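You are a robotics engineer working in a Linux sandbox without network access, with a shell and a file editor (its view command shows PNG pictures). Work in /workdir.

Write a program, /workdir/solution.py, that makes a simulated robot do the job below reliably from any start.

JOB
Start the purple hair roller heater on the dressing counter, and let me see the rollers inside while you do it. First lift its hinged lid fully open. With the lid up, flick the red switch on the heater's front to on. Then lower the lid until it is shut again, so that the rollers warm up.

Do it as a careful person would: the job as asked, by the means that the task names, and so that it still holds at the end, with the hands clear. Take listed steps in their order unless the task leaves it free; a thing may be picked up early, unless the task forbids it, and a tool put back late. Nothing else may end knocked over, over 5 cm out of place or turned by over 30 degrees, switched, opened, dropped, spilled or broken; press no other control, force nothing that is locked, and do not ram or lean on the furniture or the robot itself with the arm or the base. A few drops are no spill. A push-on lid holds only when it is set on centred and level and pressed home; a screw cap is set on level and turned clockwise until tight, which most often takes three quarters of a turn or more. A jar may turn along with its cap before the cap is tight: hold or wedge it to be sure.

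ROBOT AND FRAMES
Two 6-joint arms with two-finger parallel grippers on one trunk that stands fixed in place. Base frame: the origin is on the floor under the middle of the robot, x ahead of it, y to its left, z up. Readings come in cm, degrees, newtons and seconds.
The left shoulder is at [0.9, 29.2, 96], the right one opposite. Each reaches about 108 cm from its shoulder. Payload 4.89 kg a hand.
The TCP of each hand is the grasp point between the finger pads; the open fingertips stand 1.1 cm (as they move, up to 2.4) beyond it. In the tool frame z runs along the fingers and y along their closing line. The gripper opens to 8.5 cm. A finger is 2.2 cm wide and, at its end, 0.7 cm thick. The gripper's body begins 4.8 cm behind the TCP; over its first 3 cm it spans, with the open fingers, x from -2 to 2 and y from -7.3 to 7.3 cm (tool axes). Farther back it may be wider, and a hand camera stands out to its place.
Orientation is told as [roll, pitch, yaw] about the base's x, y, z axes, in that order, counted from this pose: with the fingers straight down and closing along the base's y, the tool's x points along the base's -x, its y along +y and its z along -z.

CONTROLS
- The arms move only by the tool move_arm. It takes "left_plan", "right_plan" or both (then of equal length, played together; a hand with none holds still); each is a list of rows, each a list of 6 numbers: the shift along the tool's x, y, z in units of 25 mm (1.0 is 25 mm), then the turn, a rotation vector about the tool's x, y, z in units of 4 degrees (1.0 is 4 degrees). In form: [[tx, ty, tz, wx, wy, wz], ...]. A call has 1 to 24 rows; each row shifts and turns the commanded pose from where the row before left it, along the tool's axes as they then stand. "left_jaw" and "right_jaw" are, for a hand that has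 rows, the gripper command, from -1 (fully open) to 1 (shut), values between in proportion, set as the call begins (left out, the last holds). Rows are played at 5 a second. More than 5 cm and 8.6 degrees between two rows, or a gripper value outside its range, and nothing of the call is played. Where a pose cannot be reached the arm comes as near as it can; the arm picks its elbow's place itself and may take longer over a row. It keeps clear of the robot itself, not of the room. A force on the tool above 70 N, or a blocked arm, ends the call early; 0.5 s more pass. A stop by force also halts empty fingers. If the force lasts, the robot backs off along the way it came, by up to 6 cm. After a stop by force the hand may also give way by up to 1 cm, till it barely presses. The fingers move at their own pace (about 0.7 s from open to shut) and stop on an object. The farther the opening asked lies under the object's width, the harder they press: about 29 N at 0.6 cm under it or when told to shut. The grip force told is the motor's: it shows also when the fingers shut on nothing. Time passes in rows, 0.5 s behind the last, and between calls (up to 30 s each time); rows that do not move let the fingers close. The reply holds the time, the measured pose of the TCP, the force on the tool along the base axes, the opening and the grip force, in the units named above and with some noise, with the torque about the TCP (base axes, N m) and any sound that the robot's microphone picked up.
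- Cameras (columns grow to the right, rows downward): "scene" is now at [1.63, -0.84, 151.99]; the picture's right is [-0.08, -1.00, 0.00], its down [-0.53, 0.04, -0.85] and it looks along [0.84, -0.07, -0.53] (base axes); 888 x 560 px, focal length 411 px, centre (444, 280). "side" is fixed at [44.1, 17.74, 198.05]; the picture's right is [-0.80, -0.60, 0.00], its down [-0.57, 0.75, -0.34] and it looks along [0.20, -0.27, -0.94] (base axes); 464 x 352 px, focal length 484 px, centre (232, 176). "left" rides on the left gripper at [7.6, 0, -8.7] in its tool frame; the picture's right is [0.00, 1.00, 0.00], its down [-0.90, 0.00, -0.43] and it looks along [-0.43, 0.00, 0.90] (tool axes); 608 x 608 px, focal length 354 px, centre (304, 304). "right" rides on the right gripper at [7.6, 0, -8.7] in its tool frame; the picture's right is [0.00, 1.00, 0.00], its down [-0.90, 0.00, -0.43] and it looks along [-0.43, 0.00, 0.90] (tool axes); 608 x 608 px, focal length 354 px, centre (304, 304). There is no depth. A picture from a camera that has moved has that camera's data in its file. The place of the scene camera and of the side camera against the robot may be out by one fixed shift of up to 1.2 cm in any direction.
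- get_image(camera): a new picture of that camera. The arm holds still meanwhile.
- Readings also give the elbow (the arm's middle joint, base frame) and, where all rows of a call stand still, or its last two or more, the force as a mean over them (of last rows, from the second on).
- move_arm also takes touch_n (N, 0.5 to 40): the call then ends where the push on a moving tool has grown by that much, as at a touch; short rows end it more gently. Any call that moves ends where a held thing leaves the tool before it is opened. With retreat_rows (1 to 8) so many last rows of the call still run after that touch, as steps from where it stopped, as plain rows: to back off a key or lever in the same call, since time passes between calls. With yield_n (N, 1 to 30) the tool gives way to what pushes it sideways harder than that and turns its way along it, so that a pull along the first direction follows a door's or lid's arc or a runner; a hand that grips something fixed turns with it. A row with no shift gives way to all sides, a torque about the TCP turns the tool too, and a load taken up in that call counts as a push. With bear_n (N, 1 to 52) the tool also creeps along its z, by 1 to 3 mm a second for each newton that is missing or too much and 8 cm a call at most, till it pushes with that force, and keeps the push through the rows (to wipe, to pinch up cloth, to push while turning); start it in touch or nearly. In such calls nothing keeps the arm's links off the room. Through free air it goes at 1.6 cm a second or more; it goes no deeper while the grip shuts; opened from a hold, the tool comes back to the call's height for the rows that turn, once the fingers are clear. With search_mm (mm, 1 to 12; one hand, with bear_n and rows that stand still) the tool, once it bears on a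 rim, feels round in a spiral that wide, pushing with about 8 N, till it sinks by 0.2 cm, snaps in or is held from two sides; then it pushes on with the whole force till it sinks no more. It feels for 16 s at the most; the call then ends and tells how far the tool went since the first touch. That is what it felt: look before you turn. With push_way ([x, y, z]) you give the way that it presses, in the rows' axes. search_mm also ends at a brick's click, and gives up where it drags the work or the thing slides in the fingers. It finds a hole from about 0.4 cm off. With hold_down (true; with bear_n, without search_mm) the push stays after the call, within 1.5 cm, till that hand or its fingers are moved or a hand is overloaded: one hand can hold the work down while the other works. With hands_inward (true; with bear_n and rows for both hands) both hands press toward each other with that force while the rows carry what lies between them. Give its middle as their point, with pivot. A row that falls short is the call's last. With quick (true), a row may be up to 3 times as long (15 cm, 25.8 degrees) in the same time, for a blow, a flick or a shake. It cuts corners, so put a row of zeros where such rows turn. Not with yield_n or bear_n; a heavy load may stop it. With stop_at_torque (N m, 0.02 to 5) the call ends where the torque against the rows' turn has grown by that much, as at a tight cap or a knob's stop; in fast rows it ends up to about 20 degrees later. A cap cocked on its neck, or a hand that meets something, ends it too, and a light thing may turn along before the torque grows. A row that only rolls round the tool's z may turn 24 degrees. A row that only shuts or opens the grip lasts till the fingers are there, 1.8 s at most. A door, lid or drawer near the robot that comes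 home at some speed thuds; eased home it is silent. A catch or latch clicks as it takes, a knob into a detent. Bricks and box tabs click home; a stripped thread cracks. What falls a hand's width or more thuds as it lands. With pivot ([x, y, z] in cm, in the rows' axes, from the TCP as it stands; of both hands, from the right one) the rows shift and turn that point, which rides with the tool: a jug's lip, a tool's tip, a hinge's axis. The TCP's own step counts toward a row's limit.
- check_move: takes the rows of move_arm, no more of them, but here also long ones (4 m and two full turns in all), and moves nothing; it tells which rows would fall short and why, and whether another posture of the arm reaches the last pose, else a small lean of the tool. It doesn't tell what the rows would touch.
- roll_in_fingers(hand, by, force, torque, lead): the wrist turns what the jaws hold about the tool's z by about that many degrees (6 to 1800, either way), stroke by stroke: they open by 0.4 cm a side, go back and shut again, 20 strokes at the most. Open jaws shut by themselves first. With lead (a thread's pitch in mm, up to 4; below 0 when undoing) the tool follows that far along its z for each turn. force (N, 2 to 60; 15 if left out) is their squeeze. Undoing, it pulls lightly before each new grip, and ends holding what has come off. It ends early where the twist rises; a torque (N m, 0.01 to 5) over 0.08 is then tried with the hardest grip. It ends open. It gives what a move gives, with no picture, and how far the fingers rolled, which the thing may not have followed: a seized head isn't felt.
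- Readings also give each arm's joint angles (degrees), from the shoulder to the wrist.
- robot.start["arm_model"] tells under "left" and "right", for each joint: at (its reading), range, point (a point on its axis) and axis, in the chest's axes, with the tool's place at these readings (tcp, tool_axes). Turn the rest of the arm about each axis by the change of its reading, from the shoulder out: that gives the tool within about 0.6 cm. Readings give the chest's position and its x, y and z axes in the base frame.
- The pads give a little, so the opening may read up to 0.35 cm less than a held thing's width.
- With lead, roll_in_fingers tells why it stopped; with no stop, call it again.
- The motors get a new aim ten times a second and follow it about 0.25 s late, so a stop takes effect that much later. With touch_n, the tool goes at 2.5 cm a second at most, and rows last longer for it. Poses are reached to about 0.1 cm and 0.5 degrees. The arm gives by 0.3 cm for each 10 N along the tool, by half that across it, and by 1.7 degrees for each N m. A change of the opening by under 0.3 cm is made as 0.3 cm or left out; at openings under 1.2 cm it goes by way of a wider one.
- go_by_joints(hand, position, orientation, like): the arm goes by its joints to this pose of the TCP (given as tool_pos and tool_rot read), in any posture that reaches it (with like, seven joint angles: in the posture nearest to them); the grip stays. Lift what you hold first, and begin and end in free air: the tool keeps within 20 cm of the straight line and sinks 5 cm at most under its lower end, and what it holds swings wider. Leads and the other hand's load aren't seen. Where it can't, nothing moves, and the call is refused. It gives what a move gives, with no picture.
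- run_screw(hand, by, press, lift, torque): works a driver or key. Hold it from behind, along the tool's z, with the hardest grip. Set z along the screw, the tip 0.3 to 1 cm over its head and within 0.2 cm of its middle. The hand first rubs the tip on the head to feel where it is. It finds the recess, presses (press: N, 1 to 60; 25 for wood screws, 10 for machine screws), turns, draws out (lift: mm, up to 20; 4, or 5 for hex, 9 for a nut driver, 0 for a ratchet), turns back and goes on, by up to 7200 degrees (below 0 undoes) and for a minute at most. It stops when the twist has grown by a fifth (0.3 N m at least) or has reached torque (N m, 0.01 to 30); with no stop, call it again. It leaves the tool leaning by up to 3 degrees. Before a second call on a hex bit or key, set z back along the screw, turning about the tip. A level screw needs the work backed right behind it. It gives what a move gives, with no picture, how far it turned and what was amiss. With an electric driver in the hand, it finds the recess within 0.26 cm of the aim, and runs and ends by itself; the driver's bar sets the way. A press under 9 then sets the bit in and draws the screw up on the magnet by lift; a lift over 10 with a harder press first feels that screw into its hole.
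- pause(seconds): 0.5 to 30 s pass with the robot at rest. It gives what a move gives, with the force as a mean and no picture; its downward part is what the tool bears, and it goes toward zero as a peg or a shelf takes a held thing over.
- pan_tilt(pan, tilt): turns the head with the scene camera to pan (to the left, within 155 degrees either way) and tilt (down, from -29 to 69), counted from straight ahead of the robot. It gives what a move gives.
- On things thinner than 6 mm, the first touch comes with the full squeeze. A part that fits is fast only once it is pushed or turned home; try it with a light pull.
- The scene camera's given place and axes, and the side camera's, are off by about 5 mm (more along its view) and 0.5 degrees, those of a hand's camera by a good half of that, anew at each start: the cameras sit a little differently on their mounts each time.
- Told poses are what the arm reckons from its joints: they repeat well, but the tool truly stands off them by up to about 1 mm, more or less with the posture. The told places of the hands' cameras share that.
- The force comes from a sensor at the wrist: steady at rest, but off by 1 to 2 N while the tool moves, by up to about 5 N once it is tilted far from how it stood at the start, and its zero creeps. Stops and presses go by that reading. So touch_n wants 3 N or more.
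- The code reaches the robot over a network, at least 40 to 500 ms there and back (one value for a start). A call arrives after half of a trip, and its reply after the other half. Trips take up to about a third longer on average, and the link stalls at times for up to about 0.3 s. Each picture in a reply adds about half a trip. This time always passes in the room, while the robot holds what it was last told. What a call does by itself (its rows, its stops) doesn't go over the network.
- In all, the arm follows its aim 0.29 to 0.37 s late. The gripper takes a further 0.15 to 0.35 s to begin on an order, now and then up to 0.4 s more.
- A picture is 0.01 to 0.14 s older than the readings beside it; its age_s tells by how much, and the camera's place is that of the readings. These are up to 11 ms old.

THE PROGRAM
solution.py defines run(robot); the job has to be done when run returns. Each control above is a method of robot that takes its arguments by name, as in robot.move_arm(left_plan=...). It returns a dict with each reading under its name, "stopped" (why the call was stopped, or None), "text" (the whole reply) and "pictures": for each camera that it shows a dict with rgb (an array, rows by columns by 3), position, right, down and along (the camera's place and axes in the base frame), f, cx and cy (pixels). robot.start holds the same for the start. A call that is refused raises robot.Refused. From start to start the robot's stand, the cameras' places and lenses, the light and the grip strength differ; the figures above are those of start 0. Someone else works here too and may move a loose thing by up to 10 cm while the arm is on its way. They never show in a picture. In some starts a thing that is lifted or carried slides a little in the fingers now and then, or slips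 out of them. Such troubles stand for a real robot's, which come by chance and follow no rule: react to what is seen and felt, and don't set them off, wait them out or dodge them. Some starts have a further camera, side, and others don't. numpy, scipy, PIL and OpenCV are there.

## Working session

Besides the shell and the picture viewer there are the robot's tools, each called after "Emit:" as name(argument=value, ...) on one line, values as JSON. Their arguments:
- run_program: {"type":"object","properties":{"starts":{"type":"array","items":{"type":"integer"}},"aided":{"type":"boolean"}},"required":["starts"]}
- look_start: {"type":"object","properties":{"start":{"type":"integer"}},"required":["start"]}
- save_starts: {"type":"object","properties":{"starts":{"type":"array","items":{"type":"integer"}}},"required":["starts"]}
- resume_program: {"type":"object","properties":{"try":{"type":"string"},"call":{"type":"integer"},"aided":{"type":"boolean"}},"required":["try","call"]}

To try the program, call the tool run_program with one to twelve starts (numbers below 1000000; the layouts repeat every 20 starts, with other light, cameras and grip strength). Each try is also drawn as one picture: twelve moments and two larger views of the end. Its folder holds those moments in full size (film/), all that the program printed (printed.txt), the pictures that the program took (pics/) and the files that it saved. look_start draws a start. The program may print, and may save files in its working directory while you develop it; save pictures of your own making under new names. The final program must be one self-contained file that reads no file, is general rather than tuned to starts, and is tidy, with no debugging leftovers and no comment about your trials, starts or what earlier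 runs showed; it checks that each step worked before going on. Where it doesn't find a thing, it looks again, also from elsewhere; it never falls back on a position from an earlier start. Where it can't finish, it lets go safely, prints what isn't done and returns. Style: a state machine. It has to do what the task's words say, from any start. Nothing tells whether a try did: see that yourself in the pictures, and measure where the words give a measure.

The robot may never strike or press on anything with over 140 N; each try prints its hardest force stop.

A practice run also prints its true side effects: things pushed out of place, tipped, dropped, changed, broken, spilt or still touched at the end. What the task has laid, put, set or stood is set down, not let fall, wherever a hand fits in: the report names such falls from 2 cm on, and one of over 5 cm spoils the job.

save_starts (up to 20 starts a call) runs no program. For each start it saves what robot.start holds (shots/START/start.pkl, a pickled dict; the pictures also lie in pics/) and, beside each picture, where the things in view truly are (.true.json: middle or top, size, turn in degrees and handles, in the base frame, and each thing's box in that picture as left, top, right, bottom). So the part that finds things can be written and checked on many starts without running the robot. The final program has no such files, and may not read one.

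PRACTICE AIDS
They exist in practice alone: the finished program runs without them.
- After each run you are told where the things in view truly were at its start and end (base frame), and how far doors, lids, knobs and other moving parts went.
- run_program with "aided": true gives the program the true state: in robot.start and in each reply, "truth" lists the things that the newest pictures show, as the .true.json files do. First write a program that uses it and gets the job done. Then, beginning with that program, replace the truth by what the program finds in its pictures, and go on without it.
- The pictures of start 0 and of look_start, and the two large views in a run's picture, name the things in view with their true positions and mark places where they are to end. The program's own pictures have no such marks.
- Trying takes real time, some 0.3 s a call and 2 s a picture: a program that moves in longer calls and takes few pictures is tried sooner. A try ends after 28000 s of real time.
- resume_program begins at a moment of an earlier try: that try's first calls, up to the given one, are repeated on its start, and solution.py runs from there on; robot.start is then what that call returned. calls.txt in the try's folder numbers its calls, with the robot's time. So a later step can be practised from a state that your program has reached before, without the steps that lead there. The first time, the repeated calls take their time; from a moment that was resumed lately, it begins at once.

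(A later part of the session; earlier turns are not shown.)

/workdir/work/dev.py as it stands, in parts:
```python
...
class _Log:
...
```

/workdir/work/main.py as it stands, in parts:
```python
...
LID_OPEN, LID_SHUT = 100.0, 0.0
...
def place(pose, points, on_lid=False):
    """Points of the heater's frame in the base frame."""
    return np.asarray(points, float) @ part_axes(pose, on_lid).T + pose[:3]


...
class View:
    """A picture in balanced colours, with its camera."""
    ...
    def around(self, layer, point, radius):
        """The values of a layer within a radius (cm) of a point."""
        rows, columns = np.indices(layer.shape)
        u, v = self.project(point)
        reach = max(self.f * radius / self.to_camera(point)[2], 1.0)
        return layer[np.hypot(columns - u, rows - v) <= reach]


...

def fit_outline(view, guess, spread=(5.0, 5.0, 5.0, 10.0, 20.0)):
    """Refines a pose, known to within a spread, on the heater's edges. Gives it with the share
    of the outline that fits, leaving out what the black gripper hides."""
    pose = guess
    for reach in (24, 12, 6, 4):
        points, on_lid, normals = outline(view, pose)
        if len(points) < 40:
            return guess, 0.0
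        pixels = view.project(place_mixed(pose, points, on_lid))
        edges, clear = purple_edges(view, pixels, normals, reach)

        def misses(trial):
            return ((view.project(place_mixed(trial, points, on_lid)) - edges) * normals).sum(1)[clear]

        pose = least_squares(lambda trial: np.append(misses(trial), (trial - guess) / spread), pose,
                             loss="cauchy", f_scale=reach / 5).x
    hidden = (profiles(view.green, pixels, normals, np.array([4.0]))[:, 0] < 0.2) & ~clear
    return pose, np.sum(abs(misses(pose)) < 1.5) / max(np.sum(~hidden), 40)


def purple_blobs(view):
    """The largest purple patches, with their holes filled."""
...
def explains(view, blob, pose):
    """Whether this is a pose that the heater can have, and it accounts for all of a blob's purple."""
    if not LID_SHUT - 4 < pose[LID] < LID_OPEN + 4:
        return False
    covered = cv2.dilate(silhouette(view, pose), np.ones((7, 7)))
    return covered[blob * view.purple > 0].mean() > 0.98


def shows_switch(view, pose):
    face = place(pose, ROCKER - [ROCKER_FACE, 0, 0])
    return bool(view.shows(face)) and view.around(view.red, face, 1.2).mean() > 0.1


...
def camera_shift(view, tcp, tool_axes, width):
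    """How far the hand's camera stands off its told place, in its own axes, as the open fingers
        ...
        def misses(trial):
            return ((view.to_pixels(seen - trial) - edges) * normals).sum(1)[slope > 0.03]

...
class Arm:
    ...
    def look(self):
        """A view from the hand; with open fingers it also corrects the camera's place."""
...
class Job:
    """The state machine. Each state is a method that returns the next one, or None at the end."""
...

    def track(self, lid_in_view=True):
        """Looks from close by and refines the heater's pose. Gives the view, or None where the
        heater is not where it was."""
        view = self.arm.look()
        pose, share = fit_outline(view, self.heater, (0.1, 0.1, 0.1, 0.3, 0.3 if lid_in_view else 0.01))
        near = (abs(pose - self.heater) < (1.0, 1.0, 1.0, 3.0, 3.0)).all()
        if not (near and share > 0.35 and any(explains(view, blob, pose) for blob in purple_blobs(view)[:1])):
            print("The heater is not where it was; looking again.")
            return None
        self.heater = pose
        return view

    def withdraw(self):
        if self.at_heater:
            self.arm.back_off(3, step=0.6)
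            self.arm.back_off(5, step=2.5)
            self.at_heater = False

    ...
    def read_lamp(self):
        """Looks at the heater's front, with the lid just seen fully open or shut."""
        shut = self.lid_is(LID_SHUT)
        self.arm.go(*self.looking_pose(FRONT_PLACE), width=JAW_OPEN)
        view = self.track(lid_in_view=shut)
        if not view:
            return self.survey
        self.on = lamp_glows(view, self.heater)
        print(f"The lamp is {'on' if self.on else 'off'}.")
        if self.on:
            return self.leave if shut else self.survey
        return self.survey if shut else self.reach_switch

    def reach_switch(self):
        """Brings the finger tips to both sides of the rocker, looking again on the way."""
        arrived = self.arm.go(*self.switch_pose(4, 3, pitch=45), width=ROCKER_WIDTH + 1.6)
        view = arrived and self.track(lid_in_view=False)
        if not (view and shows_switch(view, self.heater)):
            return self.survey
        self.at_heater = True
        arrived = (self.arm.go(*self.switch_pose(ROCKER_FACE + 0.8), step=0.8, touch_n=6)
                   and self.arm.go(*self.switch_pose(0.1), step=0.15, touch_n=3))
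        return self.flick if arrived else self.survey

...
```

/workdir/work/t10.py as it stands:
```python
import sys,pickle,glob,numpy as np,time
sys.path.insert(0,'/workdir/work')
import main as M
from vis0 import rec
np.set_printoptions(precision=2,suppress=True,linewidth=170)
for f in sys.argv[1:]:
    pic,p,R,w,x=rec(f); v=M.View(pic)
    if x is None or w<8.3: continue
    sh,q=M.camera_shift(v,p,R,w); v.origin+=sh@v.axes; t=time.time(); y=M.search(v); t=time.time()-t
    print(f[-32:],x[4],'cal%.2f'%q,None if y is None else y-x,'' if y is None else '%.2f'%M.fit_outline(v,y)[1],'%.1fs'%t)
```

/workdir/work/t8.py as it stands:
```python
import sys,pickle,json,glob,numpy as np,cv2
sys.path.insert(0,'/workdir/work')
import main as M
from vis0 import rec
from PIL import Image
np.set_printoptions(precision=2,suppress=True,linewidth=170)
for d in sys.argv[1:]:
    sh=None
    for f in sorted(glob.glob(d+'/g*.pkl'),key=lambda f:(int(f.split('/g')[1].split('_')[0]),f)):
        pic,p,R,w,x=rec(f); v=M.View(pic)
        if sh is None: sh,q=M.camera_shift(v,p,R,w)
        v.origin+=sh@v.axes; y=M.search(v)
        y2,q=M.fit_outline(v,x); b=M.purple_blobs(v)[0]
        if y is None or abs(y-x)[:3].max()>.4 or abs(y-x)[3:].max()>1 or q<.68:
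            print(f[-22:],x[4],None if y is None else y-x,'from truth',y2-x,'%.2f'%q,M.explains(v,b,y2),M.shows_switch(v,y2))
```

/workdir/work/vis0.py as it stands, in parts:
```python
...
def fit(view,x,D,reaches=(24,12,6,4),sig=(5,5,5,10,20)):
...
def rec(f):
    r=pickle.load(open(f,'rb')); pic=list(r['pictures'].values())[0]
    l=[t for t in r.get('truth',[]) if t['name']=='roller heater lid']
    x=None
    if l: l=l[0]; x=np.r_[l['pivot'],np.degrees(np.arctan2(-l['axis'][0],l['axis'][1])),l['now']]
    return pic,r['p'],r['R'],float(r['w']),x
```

View /workdir/work/z.png

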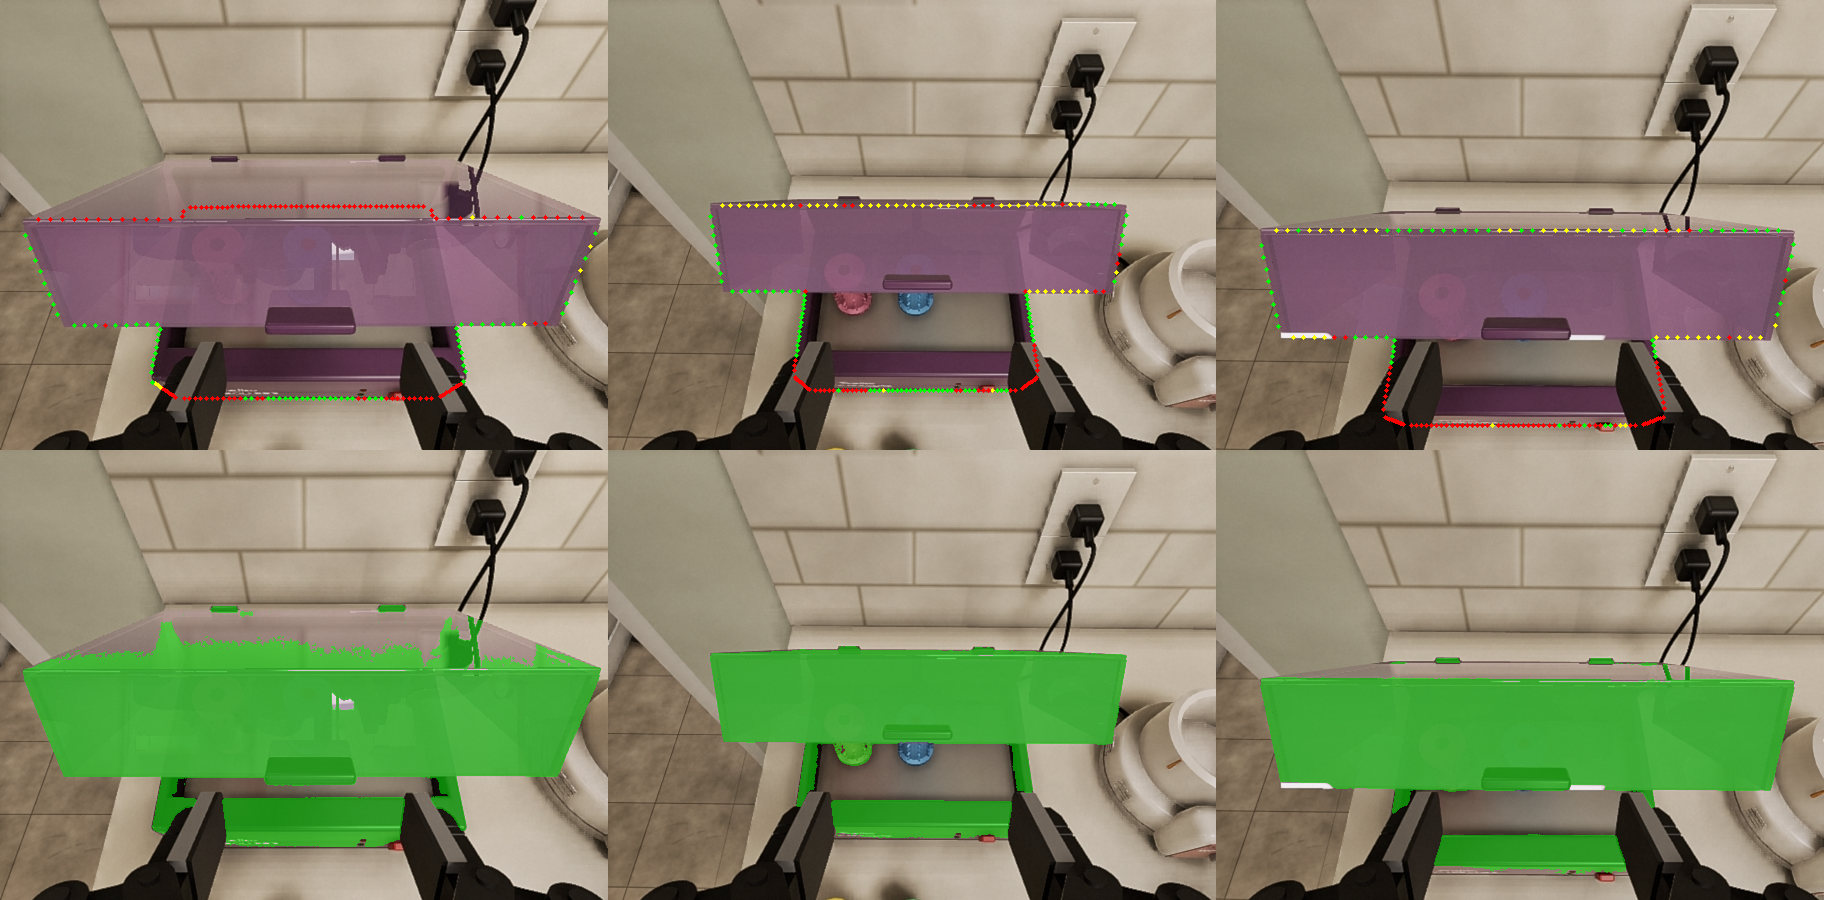

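```bash
cd /workdir; cp work/main.py work/main_v2.py; python3 - <<'E'
s=open('work/main.py').read()
a='''        pose = least_squares(lambda trial: np.append(misses(trial), (trial - guess) / spread), pose,
                             loss="cauchy", f_scale=reach / 5).x
'''
b='''        pose = least_squares(lambda trial: np.append(tempered(misses(trial), reach / 5),
                                                     (trial - guess) / spread), pose).x
'''
assert a in s
s=s.replace(a,b)
s=s.replace('''def fit_outline(view''','''def tempered(misses, scale):
    """Misses shrunk so that those far beyond a scale hardly pull on a fit."""
    return scale * np.sign(misses) * np.sqrt(np.log1p((misses / scale) ** 2))


def fit_outline(view''')
open('work/main.py','w').write(s)
E
python3 work/t11.py runs/014_start33; python3 work/t11.py runs/014_start34; python3 work/t10.py runs/013_*/*_survey.pkl;  python3 work/t8.py runs/014_start33 runs/014_start34
```

```text
23 -0.0 graz 0.39 [ 0.06 -0.09  0.03 -0.23 -0.16] share 0.87 cov 1.000 tab err [ 0.07 -0.01 -0.02]
25 -0.0 graz 0.36 [ 0.05 -0.08  0.   -0.21 -0.11] share 0.86 cov 0.999 tab err [ 0.05 -0.01 -0.03]
53 20.6 graz 0.23 [ 0.1  -0.04  0.04 -0.08 -0.22] share 0.76 cov 1.000 tab err [ 0.09 -0.02 -0.03]
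55 20.6 graz 0.23 [ 0.05 -0.07  0.04 -0.2  -0.17] share 0.78 cov 1.000 tab err [ 0.04 -0.01 -0.02]
81 33.2 graz 0.13 [-0.01 -0.06 -0.06 -0.01 -0.26] share 0.48 cov 1.000 tab err [-0.04 -0.05 -0.14]
83 33.2 graz 0.14 [-0.02 -0.06 -0.06 -0.01 -0.22] share 0.38 cov 1.000 tab err [-0.04 -0.05 -0.13]
106 38.2 graz 0.09 [-0.02 -0.04 -0.01 -0.3   0.14] share 0.65 cov 1.000 tab err [-0.    0.05  0.03]
108 38.2 graz 0.11 [-0.08 -0.06 -0.11 -0.45  0.45] share 0.52 cov 1.000 tab err [-0.02  0.07  0.02]
130 47.6 graz 0.02 [ 0.03 -0.02 -0.03 -0.16  0.95] share 0.55 cov 0.989 tab err [0.21 0.02 0.22]
132 47.6 graz 0.05 [ 0.07 -0.06 -0.02 -0.4   0.14] share 0.47 cov 1.000 tab err [0.1  0.05 0.02]
146 47.6 graz 0.02 [ 0.05 -0.07 -0.02 -0.29  0.9 ] share 0.53 cov 0.989 tab err [0.22 0.01 0.22]
148 47.6 graz 0.05 [ 0.03 -0.04 -0.04 -0.33  0.25] share 0.48 cov 1.000 tab err [0.08 0.05 0.03]
160 47.6 graz 0.02 [ 0.04 -0.04 -0.03 -0.2   0.93] share 0.58 cov 0.988 tab err [0.21 0.02 0.22]
162 47.6 graz 0.05 [ 0.   -0.05 -0.02 -0.28  0.29] share 0.46 cov 0.999 tab err [0.06 0.02 0.06]
175 47.6 graz 0.02 [ 0.02 -0.06 -0.04 -0.24  1.01] share 0.55 cov 0.988 tab err [0.21 0.01 0.23]
177 47.6 graz 0.05 [ 0.02 -0.13 -0.03 -0.99  0.03] share 0.48 cov 1.000 tab err [ 0.02  0.14 -0.02]
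190 47.6 graz 0.02 [ 0.07 -0.06 -0.02 -0.25  0.93] share 0.53 cov 0.988 tab err [0.24 0.01 0.23]
192 47.6 graz 0.05 [ 0.08 -0.06 -0.02 -0.37  0.11] share 0.39 cov 1.000 tab err [0.1  0.04 0.01]
22 -0.0 graz 0.40 [ 0.02  0.18 -0.15  0.17  0.14] share 0.88 cov 1.000 tab err [ 0.01  0.12 -0.11]
24 -0.0 graz 0.37 [-0.    0.14 -0.15  0.16  0.15] share 0.82 cov 1.000 tab err [-0.01  0.09 -0.1 ]
53 20.0 graz 0.25 [-0.01  0.18 -0.14  0.14  0.1 ] share 0.81 cov 1.000 tab err [-0.    0.13 -0.11]
55 20.0 graz 0.24 [-0.03  0.11 -0.12  0.08  0.12] share 0.79 cov 1.000 tab err [-0.02  0.09 -0.08]
81 32.7 graz 0.14 [-0.11  0.16 -0.21  0.08 -0.05] share 0.45 cov 1.000 tab err [-0.11  0.14 -0.23]
84 32.7 graz 0.15 [-0.06  0.15 -0.16  0.05 -0.19] share 0.31 cov 1.000 tab err [-0.08  0.13 -0.22]
98 32.7 graz 0.14 [-0.09  0.11 -0.14 -0.32  0.18] share 0.40 cov 1.000 tab err [-0.07  0.21 -0.09]
100 32.7 graz 0.15 [-0.11  0.16 -0.17 -0.01 -0.02] share 0.33 cov 1.000 tab err [-0.12  0.16 -0.18]
113 32.7 graz 0.15 [-0.11  0.18 -0.22  0.05 -0.08] share 0.47 cov 1.000 tab err [-0.12  0.16 -0.24]
116 32.7 graz 0.14 [-0.1   0.14 -0.21  0.04 -0.07] share 0.35 cov 1.000 tab err [-0.11  0.12 -0.23]
129 32.7 graz 0.15 [-0.09  0.17 -0.2   0.05 -0.09] share 0.42 cov 1.000 tab err [-0.1   0.15 -0.23]
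131 32.7 graz 0.15 [-0.09  0.15 -0.19  0.01 -0.09] share 0.34 cov 1.000 tab err [-0.1   0.15 -0.22]
144 32.7 graz 0.15 [-0.08  0.17 -0.22  0.06 -0.1 ] share 0.45 cov 1.000 tab err [-0.09  0.15 -0.25]
146 32.7 graz 0.14 [-0.11  0.14 -0.2   0.03 -0.02] share 0.36 cov 1.000 tab err [-0.11  0.13 -0.21]
172 75.2 graz -0.20 [-0.29  0.22 -0.04 -0.    0.67] share 0.70 cov 1.000 tab err [-0.1   0.22  0.06]
174 75.2 graz -0.15 [-0.21  0.11 -0.16 -0.1   0.67] share 0.71 cov 0.999 tab err [-0.01  0.13 -0.06]
196 87.2 graz -0.30 [-0.18  0.13 -0.12  0.06  0.47] share 0.67 cov 1.000 tab err [-0.03  0.12 -0.08]
198 87.2 graz -0.24 [-0.18  0.17  0.01  0.07  0.3 ] share 0.57 cov 1.000 tab err [-0.08  0.17  0.03]
runs/013_start1/005_survey.pkl -0.0 cal1.00 [ 0.07  0.05 -0.01 -0.03  0.35] 0.93 0.9s
runs/013_start1/030_survey.pkl 99.9 cal0.93 [ 0.06  0.06  0.08  0.08 -0.29] 0.78 1.0s
runs/013_start1/045_survey.pkl 99.9 cal0.97 [ 0.02  0.01  0.04 -0.14 -0.29] 0.76 0.9s
runs/013_start1/070_survey.pkl -0.0 cal0.99 [ 0.06  0.03 -0.02 -0.2   0.07] 0.92 0.9s
runs/013_start20/005_survey.pkl -0.0 cal0.96 [ 0.17  0.01 -0.   -0.11  0.1 ] 0.93 0.8s
runs/013_start20/030_survey.pkl 99.5 cal0.99 [ 0.14 -0.04  0.07 -0.39 -0.36] 0.76 0.8s
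runs/013_start20/045_survey.pkl 99.6 cal0.99 [ 0.11 -0.03  0.07 -0.49 -0.41] 0.77 0.7s
runs/013_start20/070_survey.pkl -0.0 cal0.99 [ 0.14 -0.01  0.04 -0.31  0.05] 0.93 0.7s
runs/013_start30/005_survey.pkl -0.0 cal0.97 [ 0.03  0.14 -0.07 -0.34  0.31] 0.92 0.8s
runs/013_start30/030_survey.pkl 100.0 cal0.97 [-0.02  0.08 -0.03 -0.81 -0.08] 0.76 0.8s
runs/013_start30/045_survey.pkl 100.0 cal0.97 [-0.01  0.07 -0.01 -1.01 -0.22] 0.76 1.1s
runs/013_start30/070_survey.pkl -0.0 cal0.97 [ 0.04  0.14 -0.08 -0.44  0.33] 0.92 0.9s
/014_start33/g33_2.pkl 33.2 None from truth [ 1.26  0.05 -2.72 -0.17  2.85] 0.57 False True
/014_start33/g38_1.pkl 38.2 [-0.03 -0.1   0.06 -0.41 -0.5 ] from truth [-0.03 -0.1   0.06 -0.4  -0.51] 0.58 True True
/014_start33/g38_2.pkl 38.2 None from truth [-0.07  0.02  0.16 -0.39 -0.58] 0.55 True True
/014_start33/g38_3.pkl 38.2 [ 0.29 -0.11 -0.98 -0.7   1.11] from truth [ 0.3  -0.11 -1.   -0.67  1.13] 0.60 True True
/014_start34/g33_1.pkl 32.7 None from truth [-0.36  0.03  0.3   0.15 -0.56] 0.46 True True
/014_start34/g33_2.pkl 32.7 None from truth [-0.29  0.12  0.12 -0.05 -0.41] 0.45 True True
/014_start34/g33_3.pkl 32.7 None from truth [ 0.06  0.72 -0.85  0.15  1.21] 0.45 True True
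/014_start34/g38_1.pkl 32.7 [-0.14  0.25 -0.22 -0.16  0.02] from truth [-0.14  0.25 -0.22 -0.15  0.01] 0.59 True True
/014_start34/g38_3.pkl 32.7 [-0.08  0.33 -0.25  0.17 -0.2 ] from truth [-0.08  0.33 -0.24  0.17 -0.2 ] 0.60 True True
/014_start34/g48_1.pkl 32.7 [-0.16  0.25 -0.17  0.08 -0.19] from truth [-0.16  0.25 -0.17  0.09 -0.18] 0.60 True True
/014_start34/g48_2.pkl 32.7 [-0.15  0.25 -0.2  -0.1  -0.08] from truth [-0.15  0.25 -0.2  -0.1  -0.08] 0.60 True True
/014_start34/g75_3.pkl 75.2 [-0.12  0.25 -0.18 -0.14  0.32] from truth [-0.12  0.25 -0.18 -0.14  0.31] 0.64 True True
```

```bash
cd /workdir; sed -i 's/near and share > 0.35/near and share > 0.25/; s/^SURVEY_PLACES = .*/SURVEY_PLACES = [(-32.6, 0, 24.8), (-40, 0, 30), (-38, 0, 16), (-36, 9, 27), (-36, -9, 27)]/' work/main.py
cat > work/t12.py <<'E'
import sys,pickle,glob,numpy as np,io,contextlib
sys.path.insert(0,'/workdir/work')
import main as M
from vis0 import rec
np.set_printoptions(precision=2,suppress=True,linewidth=170)
rng=np.random.default_rng(1)
class A: pass
for d in sys.argv[1:]:
    pic,p,R,w,x=rec(d+'/005_survey.pkl'); sh,q=M.camera_shift(M.View(pic),p,R,w)
    for f in sorted(glob.glob(d+'/*_re*.pkl')):
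        pic,p,R,w,x=rec(f); v=M.View(pic); v.origin+=sh@v.axes
        job=M.Job(None); job.arm=A(); job.arm.look=lambda:v
        liv='tab' in f or x[4]<5
        acc=0;bad=[]
        for k in range(60):
            a=rng.uniform(0,7) if k%2 else np.pi/2*rng.integers(4); m=np.exp(rng.uniform(np.log(.3),np.log(10)))
            dx=np.array([m*np.cos(a),m*np.sin(a),0,rng.normal()*3*(k%3==0),0]); job.heater=x+dx
            with contextlib.redirect_stdout(io.StringIO()): ok=job.track(liv)
            if ok:
                acc+=1; P=(M.TAB,True) if 'tab' in f else (M.ROCKER,False)
                e=M.place(job.heater,*P)-M.place(x,*P)
                if abs(e).max()>.3: bad.append((dx,e,M.fit_outline(v,job.heater,(.1,.1,.1,.3,.01))[1]))
        job.heater=x.copy(); y,s=M.fit_outline(v,x,(.1,.1,.1,.3,.3 if liv else .01))
        print(f[-28:],'share %.2f'%s,y-x,'accepted',acc,'bad',len(bad))
        for b in bad[:3]: print('      ',*b)
E
python3 work/t12.py runs/013_start20 runs/013_start30
```

```text
13_start20/007_reach_tab.pkl share 0.87 [ 0.11 -0.05  0.03 -0.13 -0.24] accepted 16 bad 0
13_start20/009_reach_tab.pkl share 0.75 [ 0.1  -0.01 -0.   -0.06 -0.2 ] accepted 24 bad 1
       [-2.31  1.66  0.   -0.    0.  ] [-2.24  1.25  0.92] 0.39766081871345027
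13_start20/032_read_lamp.pkl share 0.84 [ 0.16 -0.04 -0.03 -0.12  0.  ] accepted 20 bad 0
start20/034_reach_switch.pkl share 0.91 [ 0.06 -0.07  0.02 -0.14  0.  ] accepted 31 bad 12
       [-0.   -3.71  0.   -0.    0.  ] [ 0.03 -3.66  0.02] 0.425
       [ 0.28 -1.96  0.    0.    0.  ] [ 0.08 -1.92 -0.07] 0.47368421052631576
       [-1.52 -0.39  0.   -0.    0.  ] [-1.54 -0.06 -0.11] 0.9054054054054054
13_start20/043_read_lamp.pkl share 0.80 [ 0.12 -0.04 -0.05 -0.25  0.  ] accepted 23 bad 1
       [-3.88  0.    0.    2.35  0.  ] [-3.78 -0.18 -0.08] 0.28415300546448086
13_start20/047_reach_tab.pkl share 0.52 [ 0.12  0.   -0.04 -0.36 -0.36] accepted 23 bad 0
13_start20/049_reach_tab.pkl share 0.80 [ 0.15 -0.01 -0.03 -0.34 -0.42] accepted 12 bad 0
13_start20/072_read_lamp.pkl share 0.90 [ 0.08 -0.04  0.01 -0.32 -0.2 ] accepted 18 bad 0
13_start30/007_reach_tab.pkl share 0.87 [ 0.04  0.01 -0.01 -0.34 -0.13] accepted 17 bad 0
13_start30/009_reach_tab.pkl share 0.86 [ 0.01  0.01  0.   -0.36 -0.09] accepted 22 bad 0
13_start30/032_read_lamp.pkl share 0.80 [ 0.07  0.03 -0.07 -0.36  0.  ] accepted 18 bad 0
start30/034_reach_switch.pkl share 0.91 [ 0.06 -0.08  0.02 -0.31  0.  ] accepted 28 bad 10
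       [-3.12  0.    0.   -0.    0.  ] [-3.14  0.    0.01] 0.32051282051282054
       [-0.05 -3.18  0.    0.    0.  ] [-0.02 -3.07  0.03] 0.45
       [-0.98  0.    0.   -0.    0.  ] [-0.12  0.12  0.32] 0.9178082191780822
13_start30/043_read_lamp.pkl share 0.82 [ 0.05  0.01 -0.05 -0.5   0.  ] accepted 29 bad 2
       [-4.53  0.53  0.   -0.49  0.  ] [-4.49  0.15 -0.07] 0.26842105263157895
       [-3.59  0.    0.    0.    0.  ] [-3.62  0.14 -0.07] 0.3021978021978022
13_start30/047_reach_tab.pkl share 0.59 [ 0.    0.08 -0.01 -0.61  0.22] accepted 22 bad 0
13_start30/049_reach_tab.pkl share 0.79 [ 0.    0.08 -0.03 -0.46 -0.05] accepted 17 bad 0
13_start30/072_read_lamp.pkl share 0.91 [ 0.02 -0.01 -0.01 -0.44 -0.05] accepted 24 bad 0
```

```bash
cd /workdir; cat > work/t13.py <<'E'
import sys,glob,numpy as np
sys.path.insert(0,'/workdir/work')
import main as M
from vis0 import rec
np.set_printoptions(precision=2,suppress=True,linewidth=170)
for d in sys.argv[1:]:
    pic,p,R,w,x=rec(d+'/005_survey.pkl'); sh,q=M.camera_shift(M.View(pic),p,R,w)
    for f in sorted(glob.glob(d+'/*_read_lamp.pkl')+glob.glob(d+'/*_reach_switch.pkl'))[:5]:
        pic,p,R,w,x=rec(f); v=M.View(pic); v.origin+=sh@v.axes
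        out=[]
        for ls in (.01,.3):
            y,s=M.fit_outline(v,x+[.1,0,.05,-.4,-.3],(.1,.1,.1,.3,ls)); out+=[M.place(y,M.ROCKER)-M.place(x,M.ROCKER),'%.2f %.2f'%(y[4]-x[4],s)]
        face=M.place(y,M.ROCKER-[.8,0,0])
        print(f[-28:],*out,'red %.2f'%v.around(v.red,face,1.2).mean(),'lamp %.2f'%v.around(v.green,M.place(y,M.LAMP),.4).max())
E
python3 work/t13.py runs/013_* runs/010_* runs/007_*
```

```text
013_start1/032_read_lamp.pkl [ 0.13  0.01 -0.  ] -0.30 0.80 [ 0.13  0.01 -0.01] -0.28 0.80 red 0.34 lamp 0.41
_start1/034_reach_switch.pkl [0.08 0.01 0.04] -0.30 0.91 [0.08 0.01 0.04] -0.30 0.91 red 0.27 lamp 0.37
013_start1/043_read_lamp.pkl [0.07 0.07 0.  ] -0.30 0.81 [0.07 0.07 0.  ] -0.27 0.81 red 0.41 lamp 1.26
013_start1/072_read_lamp.pkl [0.04 0.07 0.07] -0.30 0.88 [0.05 0.07 0.05] -0.12 0.88 red 0.42 lamp 1.34
13_start20/032_read_lamp.pkl [ 0.14  0.   -0.03] -0.30 0.84 [ 0.14  0.   -0.03] -0.25 0.84 red 0.35 lamp 0.29
start20/034_reach_switch.pkl [ 0.04 -0.02  0.03] -0.30 0.91 [ 0.04 -0.02  0.03] -0.30 0.91 red 0.29 lamp 0.35
13_start20/043_read_lamp.pkl [ 0.09  0.04 -0.04] -0.30 0.80 [ 0.09  0.04 -0.04] -0.26 0.80 red 0.43 lamp 1.45
13_start20/072_read_lamp.pkl [0.03 0.05 0.02] -0.30 0.90 [0.04 0.05 0.01] -0.22 0.90 red 0.43 lamp 1.54
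13_start30/032_read_lamp.pkl [ 0.02  0.15 -0.06] -0.30 0.81 [ 0.02  0.15 -0.06] -0.28 0.81 red 0.34 lamp 0.32
start30/034_reach_switch.pkl [0.01 0.02 0.03] -0.30 0.91 [0.01 0.02 0.03] -0.30 0.91 red 0.29 lamp 0.40
13_start30/043_read_lamp.pkl [-0.02  0.16 -0.05] -0.30 0.83 [-0.02  0.16 -0.05] -0.29 0.83 red 0.44 lamp 1.45
13_start30/072_read_lamp.pkl [-0.07  0.13  0.03] -0.30 0.89 [-0.05  0.12 -0.01] -0.08 0.91 red 0.43 lamp 1.53
10_start20/035_read_lamp.pkl [ 0.16  0.01 -0.  ] -0.30 0.83 [ 0.16  0.01 -0.  ] -0.25 0.83 red 0.35 lamp 0.39
start20/037_reach_switch.pkl [ 0.05 -0.02  0.05] -0.30 0.89 [ 0.05 -0.02  0.05] -0.30 0.89 red 0.28 lamp 0.32
10_start20/046_read_lamp.pkl [ 0.15  0.03 -0.02] -0.30 0.80 [ 0.15  0.03 -0.02] -0.28 0.80 red 0.43 lamp 1.42
10_start20/075_read_lamp.pkl [ 0.05 -0.01  0.06] -0.30 0.88 [ 0.06 -0.01  0.05] -0.23 0.89 red 0.43 lamp 1.54
10_start30/032_read_lamp.pkl [ 0.04  0.17 -0.09] -0.30 0.81 [ 0.04  0.17 -0.09] -0.28 0.81 red 0.35 lamp 0.43
start30/034_reach_switch.pkl [0.03 0.05 0.05] -0.30 0.91 [0.03 0.05 0.05] -0.30 0.91 red 0.28 lamp 0.38
10_start30/043_read_lamp.pkl [ 0.03  0.15 -0.06] -0.30 0.79 [ 0.03  0.15 -0.06] -0.28 0.79 red 0.36 lamp 0.44
start30/045_reach_switch.pkl [0.02 0.03 0.07] -0.30 0.91 [0.02 0.03 0.07] -0.30 0.91 red 0.28 lamp 0.27
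10_start30/054_read_lamp.pkl [ 0.04  0.15 -0.07] -0.30 0.83 [ 0.04  0.15 -0.07] -0.27 0.83 red 0.36 lamp 0.46
007_start1/032_read_lamp.pkl [ 0.12 -0.01 -0.01] -0.30 0.82 [ 0.12 -0.01 -0.01] -0.27 0.82 red 0.36 lamp 0.36
_start1/034_reach_switch.pkl [ 0.05 -0.03  0.04] -0.30 0.89 [ 0.05 -0.03  0.04] -0.30 0.89 red 0.28 lamp 0.38
007_start1/043_read_lamp.pkl [ 0.21 -0.02 -0.  ] -0.30 0.82 [ 0.21 -0.02 -0.  ] -0.29 0.82 red 0.43 lamp 1.34
007_start1/072_read_lamp.pkl [ 0.11 -0.05  0.05] -0.30 0.90 [ 0.13 -0.05  0.03] -0.12 0.90 red 0.43 lamp 1.36
007_start3/032_read_lamp.pkl [ 0.05 -0.09 -0.13] -0.30 0.79 [ 0.05 -0.09 -0.13] -0.31 0.80 red 0.32 lamp 0.50
_start3/034_reach_switch.pkl [-0.03 -0.02 -0.01] -0.30 0.87 [-0.03 -0.02 -0.01] -0.30 0.87 red 0.27 lamp 0.34
007_start3/042_read_lamp.pkl [ 0.05 -0.06 -0.13] -0.30 0.78 [ 0.05 -0.06 -0.13] -0.31 0.78 red 0.41 lamp 1.28
007_start3/071_read_lamp.pkl [ 0.02 -0.1  -0.06] -0.30 0.88 [ 0.05 -0.11 -0.1 ] 0.03 0.90 red 0.41 lamp 1.34
```

```bash
cd /workdir; python3 - <<'E'
s=open('work/main.py').read()
def rep(a,b):
    global s
    assert s.count(a)==1,(s.count(a),a)
    s=s.replace(a,b)
a=s[s.index("    def track(self"):s.index("    def withdraw(self")]
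b='''    def track(self, with_switch=False):
        """Looks from close by and refines the heater's pose. Gives the view, or None where the
        heater is not where it was."""
        view = self.arm.look()
        pose, share = fit_outline(view, self.heater, spread=(0.1, 0.1, 0.1, 0.3, 0.3))
        if (share > 0.3 and (abs(pose - self.heater) < (1.0, 1.0, 1.0, 3.0, 3.0)).all()
                and any(explains(view, blob, pose) for blob in purple_blobs(view)[:1])
                and (not with_switch or shows_switch(view, pose))):
            self.heater = pose
            return view
        print("The heater is not where it was; looking again.")
        return None

'''
rep(a,b)
rep("view = self.track(lid_in_view=shut)","view = self.track(with_switch=True)")
rep('''        view = arrived and self.track(lid_in_view=False)
        if not (view and shows_switch(view, self.heater)):
''','''        if not (arrived and self.track(with_switch=True)):
''')
open('work/main.py','w').write(s)
E
cat > work/e10.py <<'E'

# ---- fault injection
_rng = None
class Job(Job):
    n = 0; slips = None; moved = None
    def survey(self):
        nxt = super().survey()
        key = (getattr(nxt, '__name__', ''), self.on, self.opened)
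        if self.moved is None: self.moved = set()
        if key not in self.moved and key[0] != 'find':
            self.moved.add(key)
            a, m = _rng.uniform(0, 7), _rng.uniform(2, 10)
            d = np.array([min(m * np.cos(a), 3), m * np.sin(a), 0, _rng.normal() * 5, 0]); self.heater = self.heater + d
            print('  inject', key, d)
        return nxt
    def swing(self):
        if self.slips is None: self.slips = {LID_OPEN: _rng.uniform(25, 55), LID_SHUT: _rng.uniform(25, 75)}
        g = self.lid_goal
        if g in self.slips:
            self.forced = self.slips.pop(g); print('  slip at', self.forced)
        nxt = super().swing(); self.forced = None
        return nxt
    forced = None
    @property
    def lid_goal(self): return self.forced if self.forced is not None else super().lid_goal
def run(robot):
    global _rng
    _rng = np.random.default_rng(int(abs(robot.start['left_tool_pos'][1]) * 100))
    log = _Log(robot); log.job = Job(log); log.job.run()
E
cat work/main.py work/dev.py work/e10.py > solution.py
```

```text
(no output)
```

Emit:
run_program(starts=[35,36,37,38], aided=true)

```text
start 35: the program ran to its end; ended at 414 s after 115 calls; force stops 0; side effects: none; picture: runs/015_start35/film.png
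truly, at the start (base frame, cm): roller heater lid middle [81.4, 5.0, 102.7], turned to -0.0 degrees (shut 0.0, open 100.0); roller heater switch middle [74.1, -2.5, 94.9], turned to -12.0 degrees (shut -12.0, open 12.0)
truly, at the end (base frame, cm): roller heater lid middle [81.4, 5.0, 102.7], turned to 0.1 degrees (shut 0.0, open 100.0); roller heater switch middle [74.0, -2.5, 95.1], turned to 12.0 degrees (shut -12.0, open 12.0); green hot roller middle [66.0, 5.0, 94.4], turned 0.0 degrees; yellow hot roller middle [66.0, 12.0, 94.4], turned -30.0 degrees; roller heater middle [82.9, 5.0, 97.2], turned -90.0 degrees; wax tin bail middle [60.0, -25.5, 96.8], turned to 90.0 degrees (shut 90.0, open 0.0)
truly, parts that move: roller heater lid turns from 0 (shut) to 100 (open) degrees: -0 at the start, -0 to 99.5 on the way, 0.1 at the end; roller heater switch turns from -12 (shut) to 12 (open) degrees: -12 at the start, -12 to 12 on the way, 12 at the end; wax tin bail turns from 90 (shut) to 0 (open) degrees: 90 at the start, 90 to 90 on the way, 90 at the end; wax warmer dial turns from 0 (shut) to 140 (open) degrees: 0 at the start, 0 to 0 on the way, 0 at the end; curlers drawer slides from 0 (shut) to 350 (open) mm: 0 at the start, 0 to 0 on the way, 0 at the end
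The lid stands at 0.2 degrees.
  inject ('reach_tab', False, np.False_) [-0.22 -2.54  0.   -0.18  0.  ]
The heater is not where it was; looking again.
The lid stands at 0.0 degrees.
  slip at 36.3318423526892
The lid stands at 36.3 degrees.
The lid stands at 99.1 degrees.
  inject ('read_lamp', False, np.True_) [-1.44 -7.46  0.   -3.85  0.  ]
The heater is not where it was; looking again.
The lid stands at 99.2 degrees.
The lamp is off.
The lamp is on.
The lid stands at 99.3 degrees.
  inject ('reach_tab', np.True_, np.True_) [ 2.68 -1.89  0.    4.44  0.  ]
The heater is not where it was; looking again.
The lid stands at 99.2 degrees.
  slip at 56.79663126248673
The lid stands at 56.8 degrees.
The lid stands at 0.2 degrees.
  inject ('read_lamp', np.True_, np.True_) [-5.69 -5.42  0.   -7.15  0.  ]
The heater is not where it was; looking again.
The lid stands at 0.1 degrees.
The lamp is on.
Done: the lid was opened, the heater switched on and the lid shut again.

start 36: the program ran to its end; ended at 281 s after 86 calls; force stops 0; side effects: none; picture: runs/015_start36/film.png
truly, at the start (base frame, cm): roller heater lid middle [81.4, 5.0, 102.7], turned to -0.0 degrees (shut 0.0, open 100.0); roller heater switch middle [74.1, -2.5, 94.9], turned to -12.0 degrees (shut -12.0, open 12.0); wax tin bail middle [60.0, -25.5, 96.8], turned to 90.0 degrees (shut 90.0, open 0.0)
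truly, at the end (base frame, cm): roller heater lid middle [84.4, 5.0, 111.0], turned to 51.2 degrees (shut 0.0, open 100.0); roller heater switch middle [74.1, -2.5, 94.9], turned to -12.0 degrees (shut -12.0, open 12.0); blue hot roller middle [84.0, 5.0, 99.1], turned -60.0 degrees; pink hot roller middle [84.0, 12.0, 99.1], turned -90.0 degrees; green hot roller middle [66.0, 5.0, 94.4], turned 0.0 degrees; roller heater middle [83.0, 5.0, 97.2], turned -90.0 degrees; yellow hot roller middle [66.0, 12.0, 94.4], turned -30.0 degrees; roller heater cord middle [97.4, -10.6, 95.1]; wax warmer cord middle [97.1, -14.9, 96.9]; wax warmer plug middle [105.3, -13.0, 108.6], turned -90.0 degrees; wax warmer dial middle [72.1, -27.0, 95.2], turned to 0.0 degrees (shut 0.0, open 140.0); roller heater plug middle [105.3, -13.0, 103.4], turned -90.0 degrees; wax tin bail middle [60.0, -25.5, 96.8], turned to 90.0 degrees (shut 90.0, open 0.0); wax tin middle [63.0, -25.0, 94.1], turned -80.0 degrees; wax warmer middle [82.3, -27.0, 96.0], turned -90.0 degrees
truly, parts that move: roller heater lid turns from 0 (shut) to 100 (open) degrees: -0 at the start, -0 to 51.2 on the way, 51.2 at the end; roller heater switch turns from -12 (shut) to 12 (open) degrees: -12 at the start, -12 to -12 on the way, -12 at the end; wax tin bail turns from 90 (shut) to 0 (open) degrees: 90 at the start, 90 to 90 on the way, 90 at the end; wax warmer dial turns from 0 (shut) to 140 (open) degrees: 0 at the start, 0 to 0 on the way, 0 at the end; curlers drawer slides from 0 (shut) to 350 (open) mm: 0 at the start, 0 to 0 on the way, 0 at the end
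The lid stands at 0.1 degrees.
  inject ('reach_tab', False, np.False_) [-3.48 -5.39  0.    3.57  0.  ]
The heater is not where it was; looking again.
The lid stands at 0.1 degrees.
  slip at 50.83624667514074
The lid stands at 51.4 degrees.
The heater is not where it was; looking again.
The lid stands at 50.7 degrees.
The heater is not where it was; looking again.
The lid stands at 51.3 degrees.
The heater is not where it was; looking again.
The lid stands at 51.3 degrees.
The heater is not where it was; looking again.
The lid stands at 51.3 degrees.
The heater is not where it was; looking again.
The lid stands at 51.1 degrees.
The heater is not where it was; looking again.
The lid stands at 51.3 degrees.
The heater is not where it was; looking again.
The lid stands at 51.3 degrees.
The heater is not where it was; looking again.
The lid stands at 51.3 degrees.
The heater is not where it was; looking again.
The lid stands at 51.5 degrees.
The heater is not where it was; looking again.
Giving up: too many attempts at 'survey'.
Not done: opening the lid fully, switching on, shutting the lid.

start 37: the program ran to its end; ended at 390 s after 116 calls; force stops 0; side effects: none; picture: runs/015_start37/film.png
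truly, at the start (base frame, cm): roller heater lid middle [81.4, 5.0, 102.7], turned to -0.0 degrees (shut 0.0, open 100.0); roller heater switch middle [74.1, -2.5, 94.9], turned to -12.0 degrees (shut -12.0, open 12.0)
truly, at the end (base frame, cm): roller heater lid middle [81.4, 5.0, 102.7], turned to -0.0 degrees (shut 0.0, open 100.0); roller heater switch middle [74.1, -2.5, 95.1], turned to 12.0 degrees (shut -12.0, open 12.0); green hot roller middle [66.0, 5.0, 94.4], turned 0.0 degrees; yellow hot roller middle [66.0, 12.0, 94.4], turned -30.0 degrees; roller heater middle [83.0, 5.0, 97.2], turned -90.0 degrees; wax tin bail middle [60.0, -25.5, 96.8], turned to 90.0 degrees (shut 90.0, open 0.0)
truly, parts that move: roller heater lid turns from 0 (shut) to 100 (open) degrees: -0 at the start, -0 to 100 on the way, -0 at the end; roller heater switch turns from -12 (shut) to 12 (open) degrees: -12 at the start, -12 to 12 on the way, 12 at the end; wax tin bail turns from 90 (shut) to 0 (open) degrees: 90 at the start, 90 to 90 on the way, 90 at the end; curlers drawer slides from 0 (shut) to 350 (open) mm: 0 at the start, 0 to 0 on the way, 0 at the end; wax warmer dial turns from 0 (shut) to 140 (open) degrees: 0 at the start, 0 to 0 on the way, 0 at the end
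The lid stands at 0.3 degrees.
  inject ('reach_tab', False, np.False_) [-0.7   2.58  0.    1.78  0.  ]
The heater is not where it was; looking again.
The lid stands at 0.7 degrees.
  slip at 36.75732727145359
The lid stands at 36.5 degrees.
The lid stands at 99.6 degrees.
  inject ('read_lamp', False, np.True_) [-1.55 -4.36  0.   -0.21  0.  ]
The heater is not where it was; looking again.
The lid stands at 99.5 degrees.
The lamp is off.
The lamp is on.
The lid stands at 99.7 degrees.
  inject ('reach_tab', np.True_, np.True_) [ 2.14 -0.85  0.    6.25  0.  ]
The heater is not where it was; looking again.
The lid stands at 99.6 degrees.
  slip at 66.72617006949469
The lid stands at 66.4 degrees.
The lid stands at 0.2 degrees.
  inject ('read_lamp', np.True_, np.True_) [ 3.   -1.45  0.    1.12  0.  ]
The heater is not where it was; looking again.
The lid stands at 0.0 degrees.
The lamp is on.
Done: the lid was opened, the heater switched on and the lid shut again.

start 38: the program ran to its end; ended at 401 s after 120 calls; force stops 0; side effects: none; picture: runs/015_start38/film.png
truly, at the start (base frame, cm): roller heater lid middle [81.4, 5.0, 102.7], turned to -0.0 degrees (shut 0.0, open 100.0); roller heater switch middle [74.1, -2.5, 94.9], turned to -12.0 degrees (shut -12.0, open 12.0); wax tin bail middle [60.0, -25.5, 96.8], turned to 90.0 degrees (shut 90.0, open 0.0)
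truly, at the end (base frame, cm): roller heater lid middle [82.3, 5.0, 108.1], turned to 30.7 degrees (shut 0.0, open 100.0); roller heater switch middle [74.1, -2.5, 95.1], turned to 12.0 degrees (shut -12.0, open 12.0); green hot roller middle [66.0, 5.0, 94.4], turned 0.0 degrees; yellow hot roller middle [66.0, 12.0, 94.4], turned -30.0 degrees; blue hot roller middle [84.0, 5.0, 99.1], turned -60.0 degrees; pink hot roller middle [84.0, 12.0, 99.1], turned -90.0 degrees; roller heater middle [83.0, 5.0, 97.2], turned -90.0 degrees; wax tin bail middle [60.0, -25.5, 96.8], turned to 90.0 degrees (shut 90.0, open 0.0); wax tin middle [63.0, -25.0, 94.1], turned -80.0 degrees; wax warmer dial middle [72.1, -27.0, 95.2], turned to 0.0 degrees (shut 0.0, open 140.0); roller heater cord middle [97.4, -10.6, 95.1]; wax warmer cord middle [97.1, -14.9, 96.9]; wax warmer middle [82.3, -27.0, 96.0], turned -90.0 degrees; wax warmer plug middle [105.3, -13.0, 108.6], turned -90.0 degrees; roller heater plug middle [105.3, -13.0, 103.4], turned -90.0 degrees
truly, parts that move: roller heater lid turns from 0 (shut) to 100 (open) degrees: -0 at the start, -0 to 99.6 on the way, 30.7 at the end; roller heater switch turns from -12 (shut) to 12 (open) degrees: -12 at the start, -12 to 12 on the way, 12 at the end; wax tin bail turns from 90 (shut) to 0 (open) degrees: 90 at the start, 90 to 90 on the way, 90 at the end; curlers drawer slides from 0 (shut) to 350 (open) mm: 0 at the start, 0 to 0 on the way, 0 at the end; wax warmer dial turns from 0 (shut) to 140 (open) degrees: 0 at the start, 0 to 0 on the way, 0 at the end
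The lid stands at 0.7 degrees.
  inject ('reach_tab', False, np.False_) [ 2.39  1.19  0.   -1.47  0.  ]
The heater is not where it was; looking again.
The lid stands at 0.6 degrees.
  slip at 48.739406657894165
The lid stands at 49.3 degrees.
The heater is not where it was; looking again.
The lid stands at 49.6 degrees.
The heater is not where it was; looking again.
The lid stands at 49.4 degrees.
The heater is not where it was; looking again.
The lid stands at 49.4 degrees.
The heater is not where it was; looking again.
The lid stands at 49.6 degrees.
The heater is not where it was; looking again.
The lid stands at 49.5 degrees.
The lid stands at 99.7 degrees.
  inject ('read_lamp', False, np.True_) [3.   2.03 0.   1.54 0.  ]
The heater is not where it was; looking again.
The lid stands at 99.7 degrees.
The lamp is off.
The lamp is on.
The lid stands at 99.7 degrees.
  inject ('reach_tab', np.True_, np.True_) [-1.59 -5.73  0.   -1.05  0.  ]
The heater is not where it was; looking again.
The lid stands at 99.7 degrees.
  slip at 31.672077869052508
Giving up: too many attempts at 'survey'.
Not done: shutting the lid.
```

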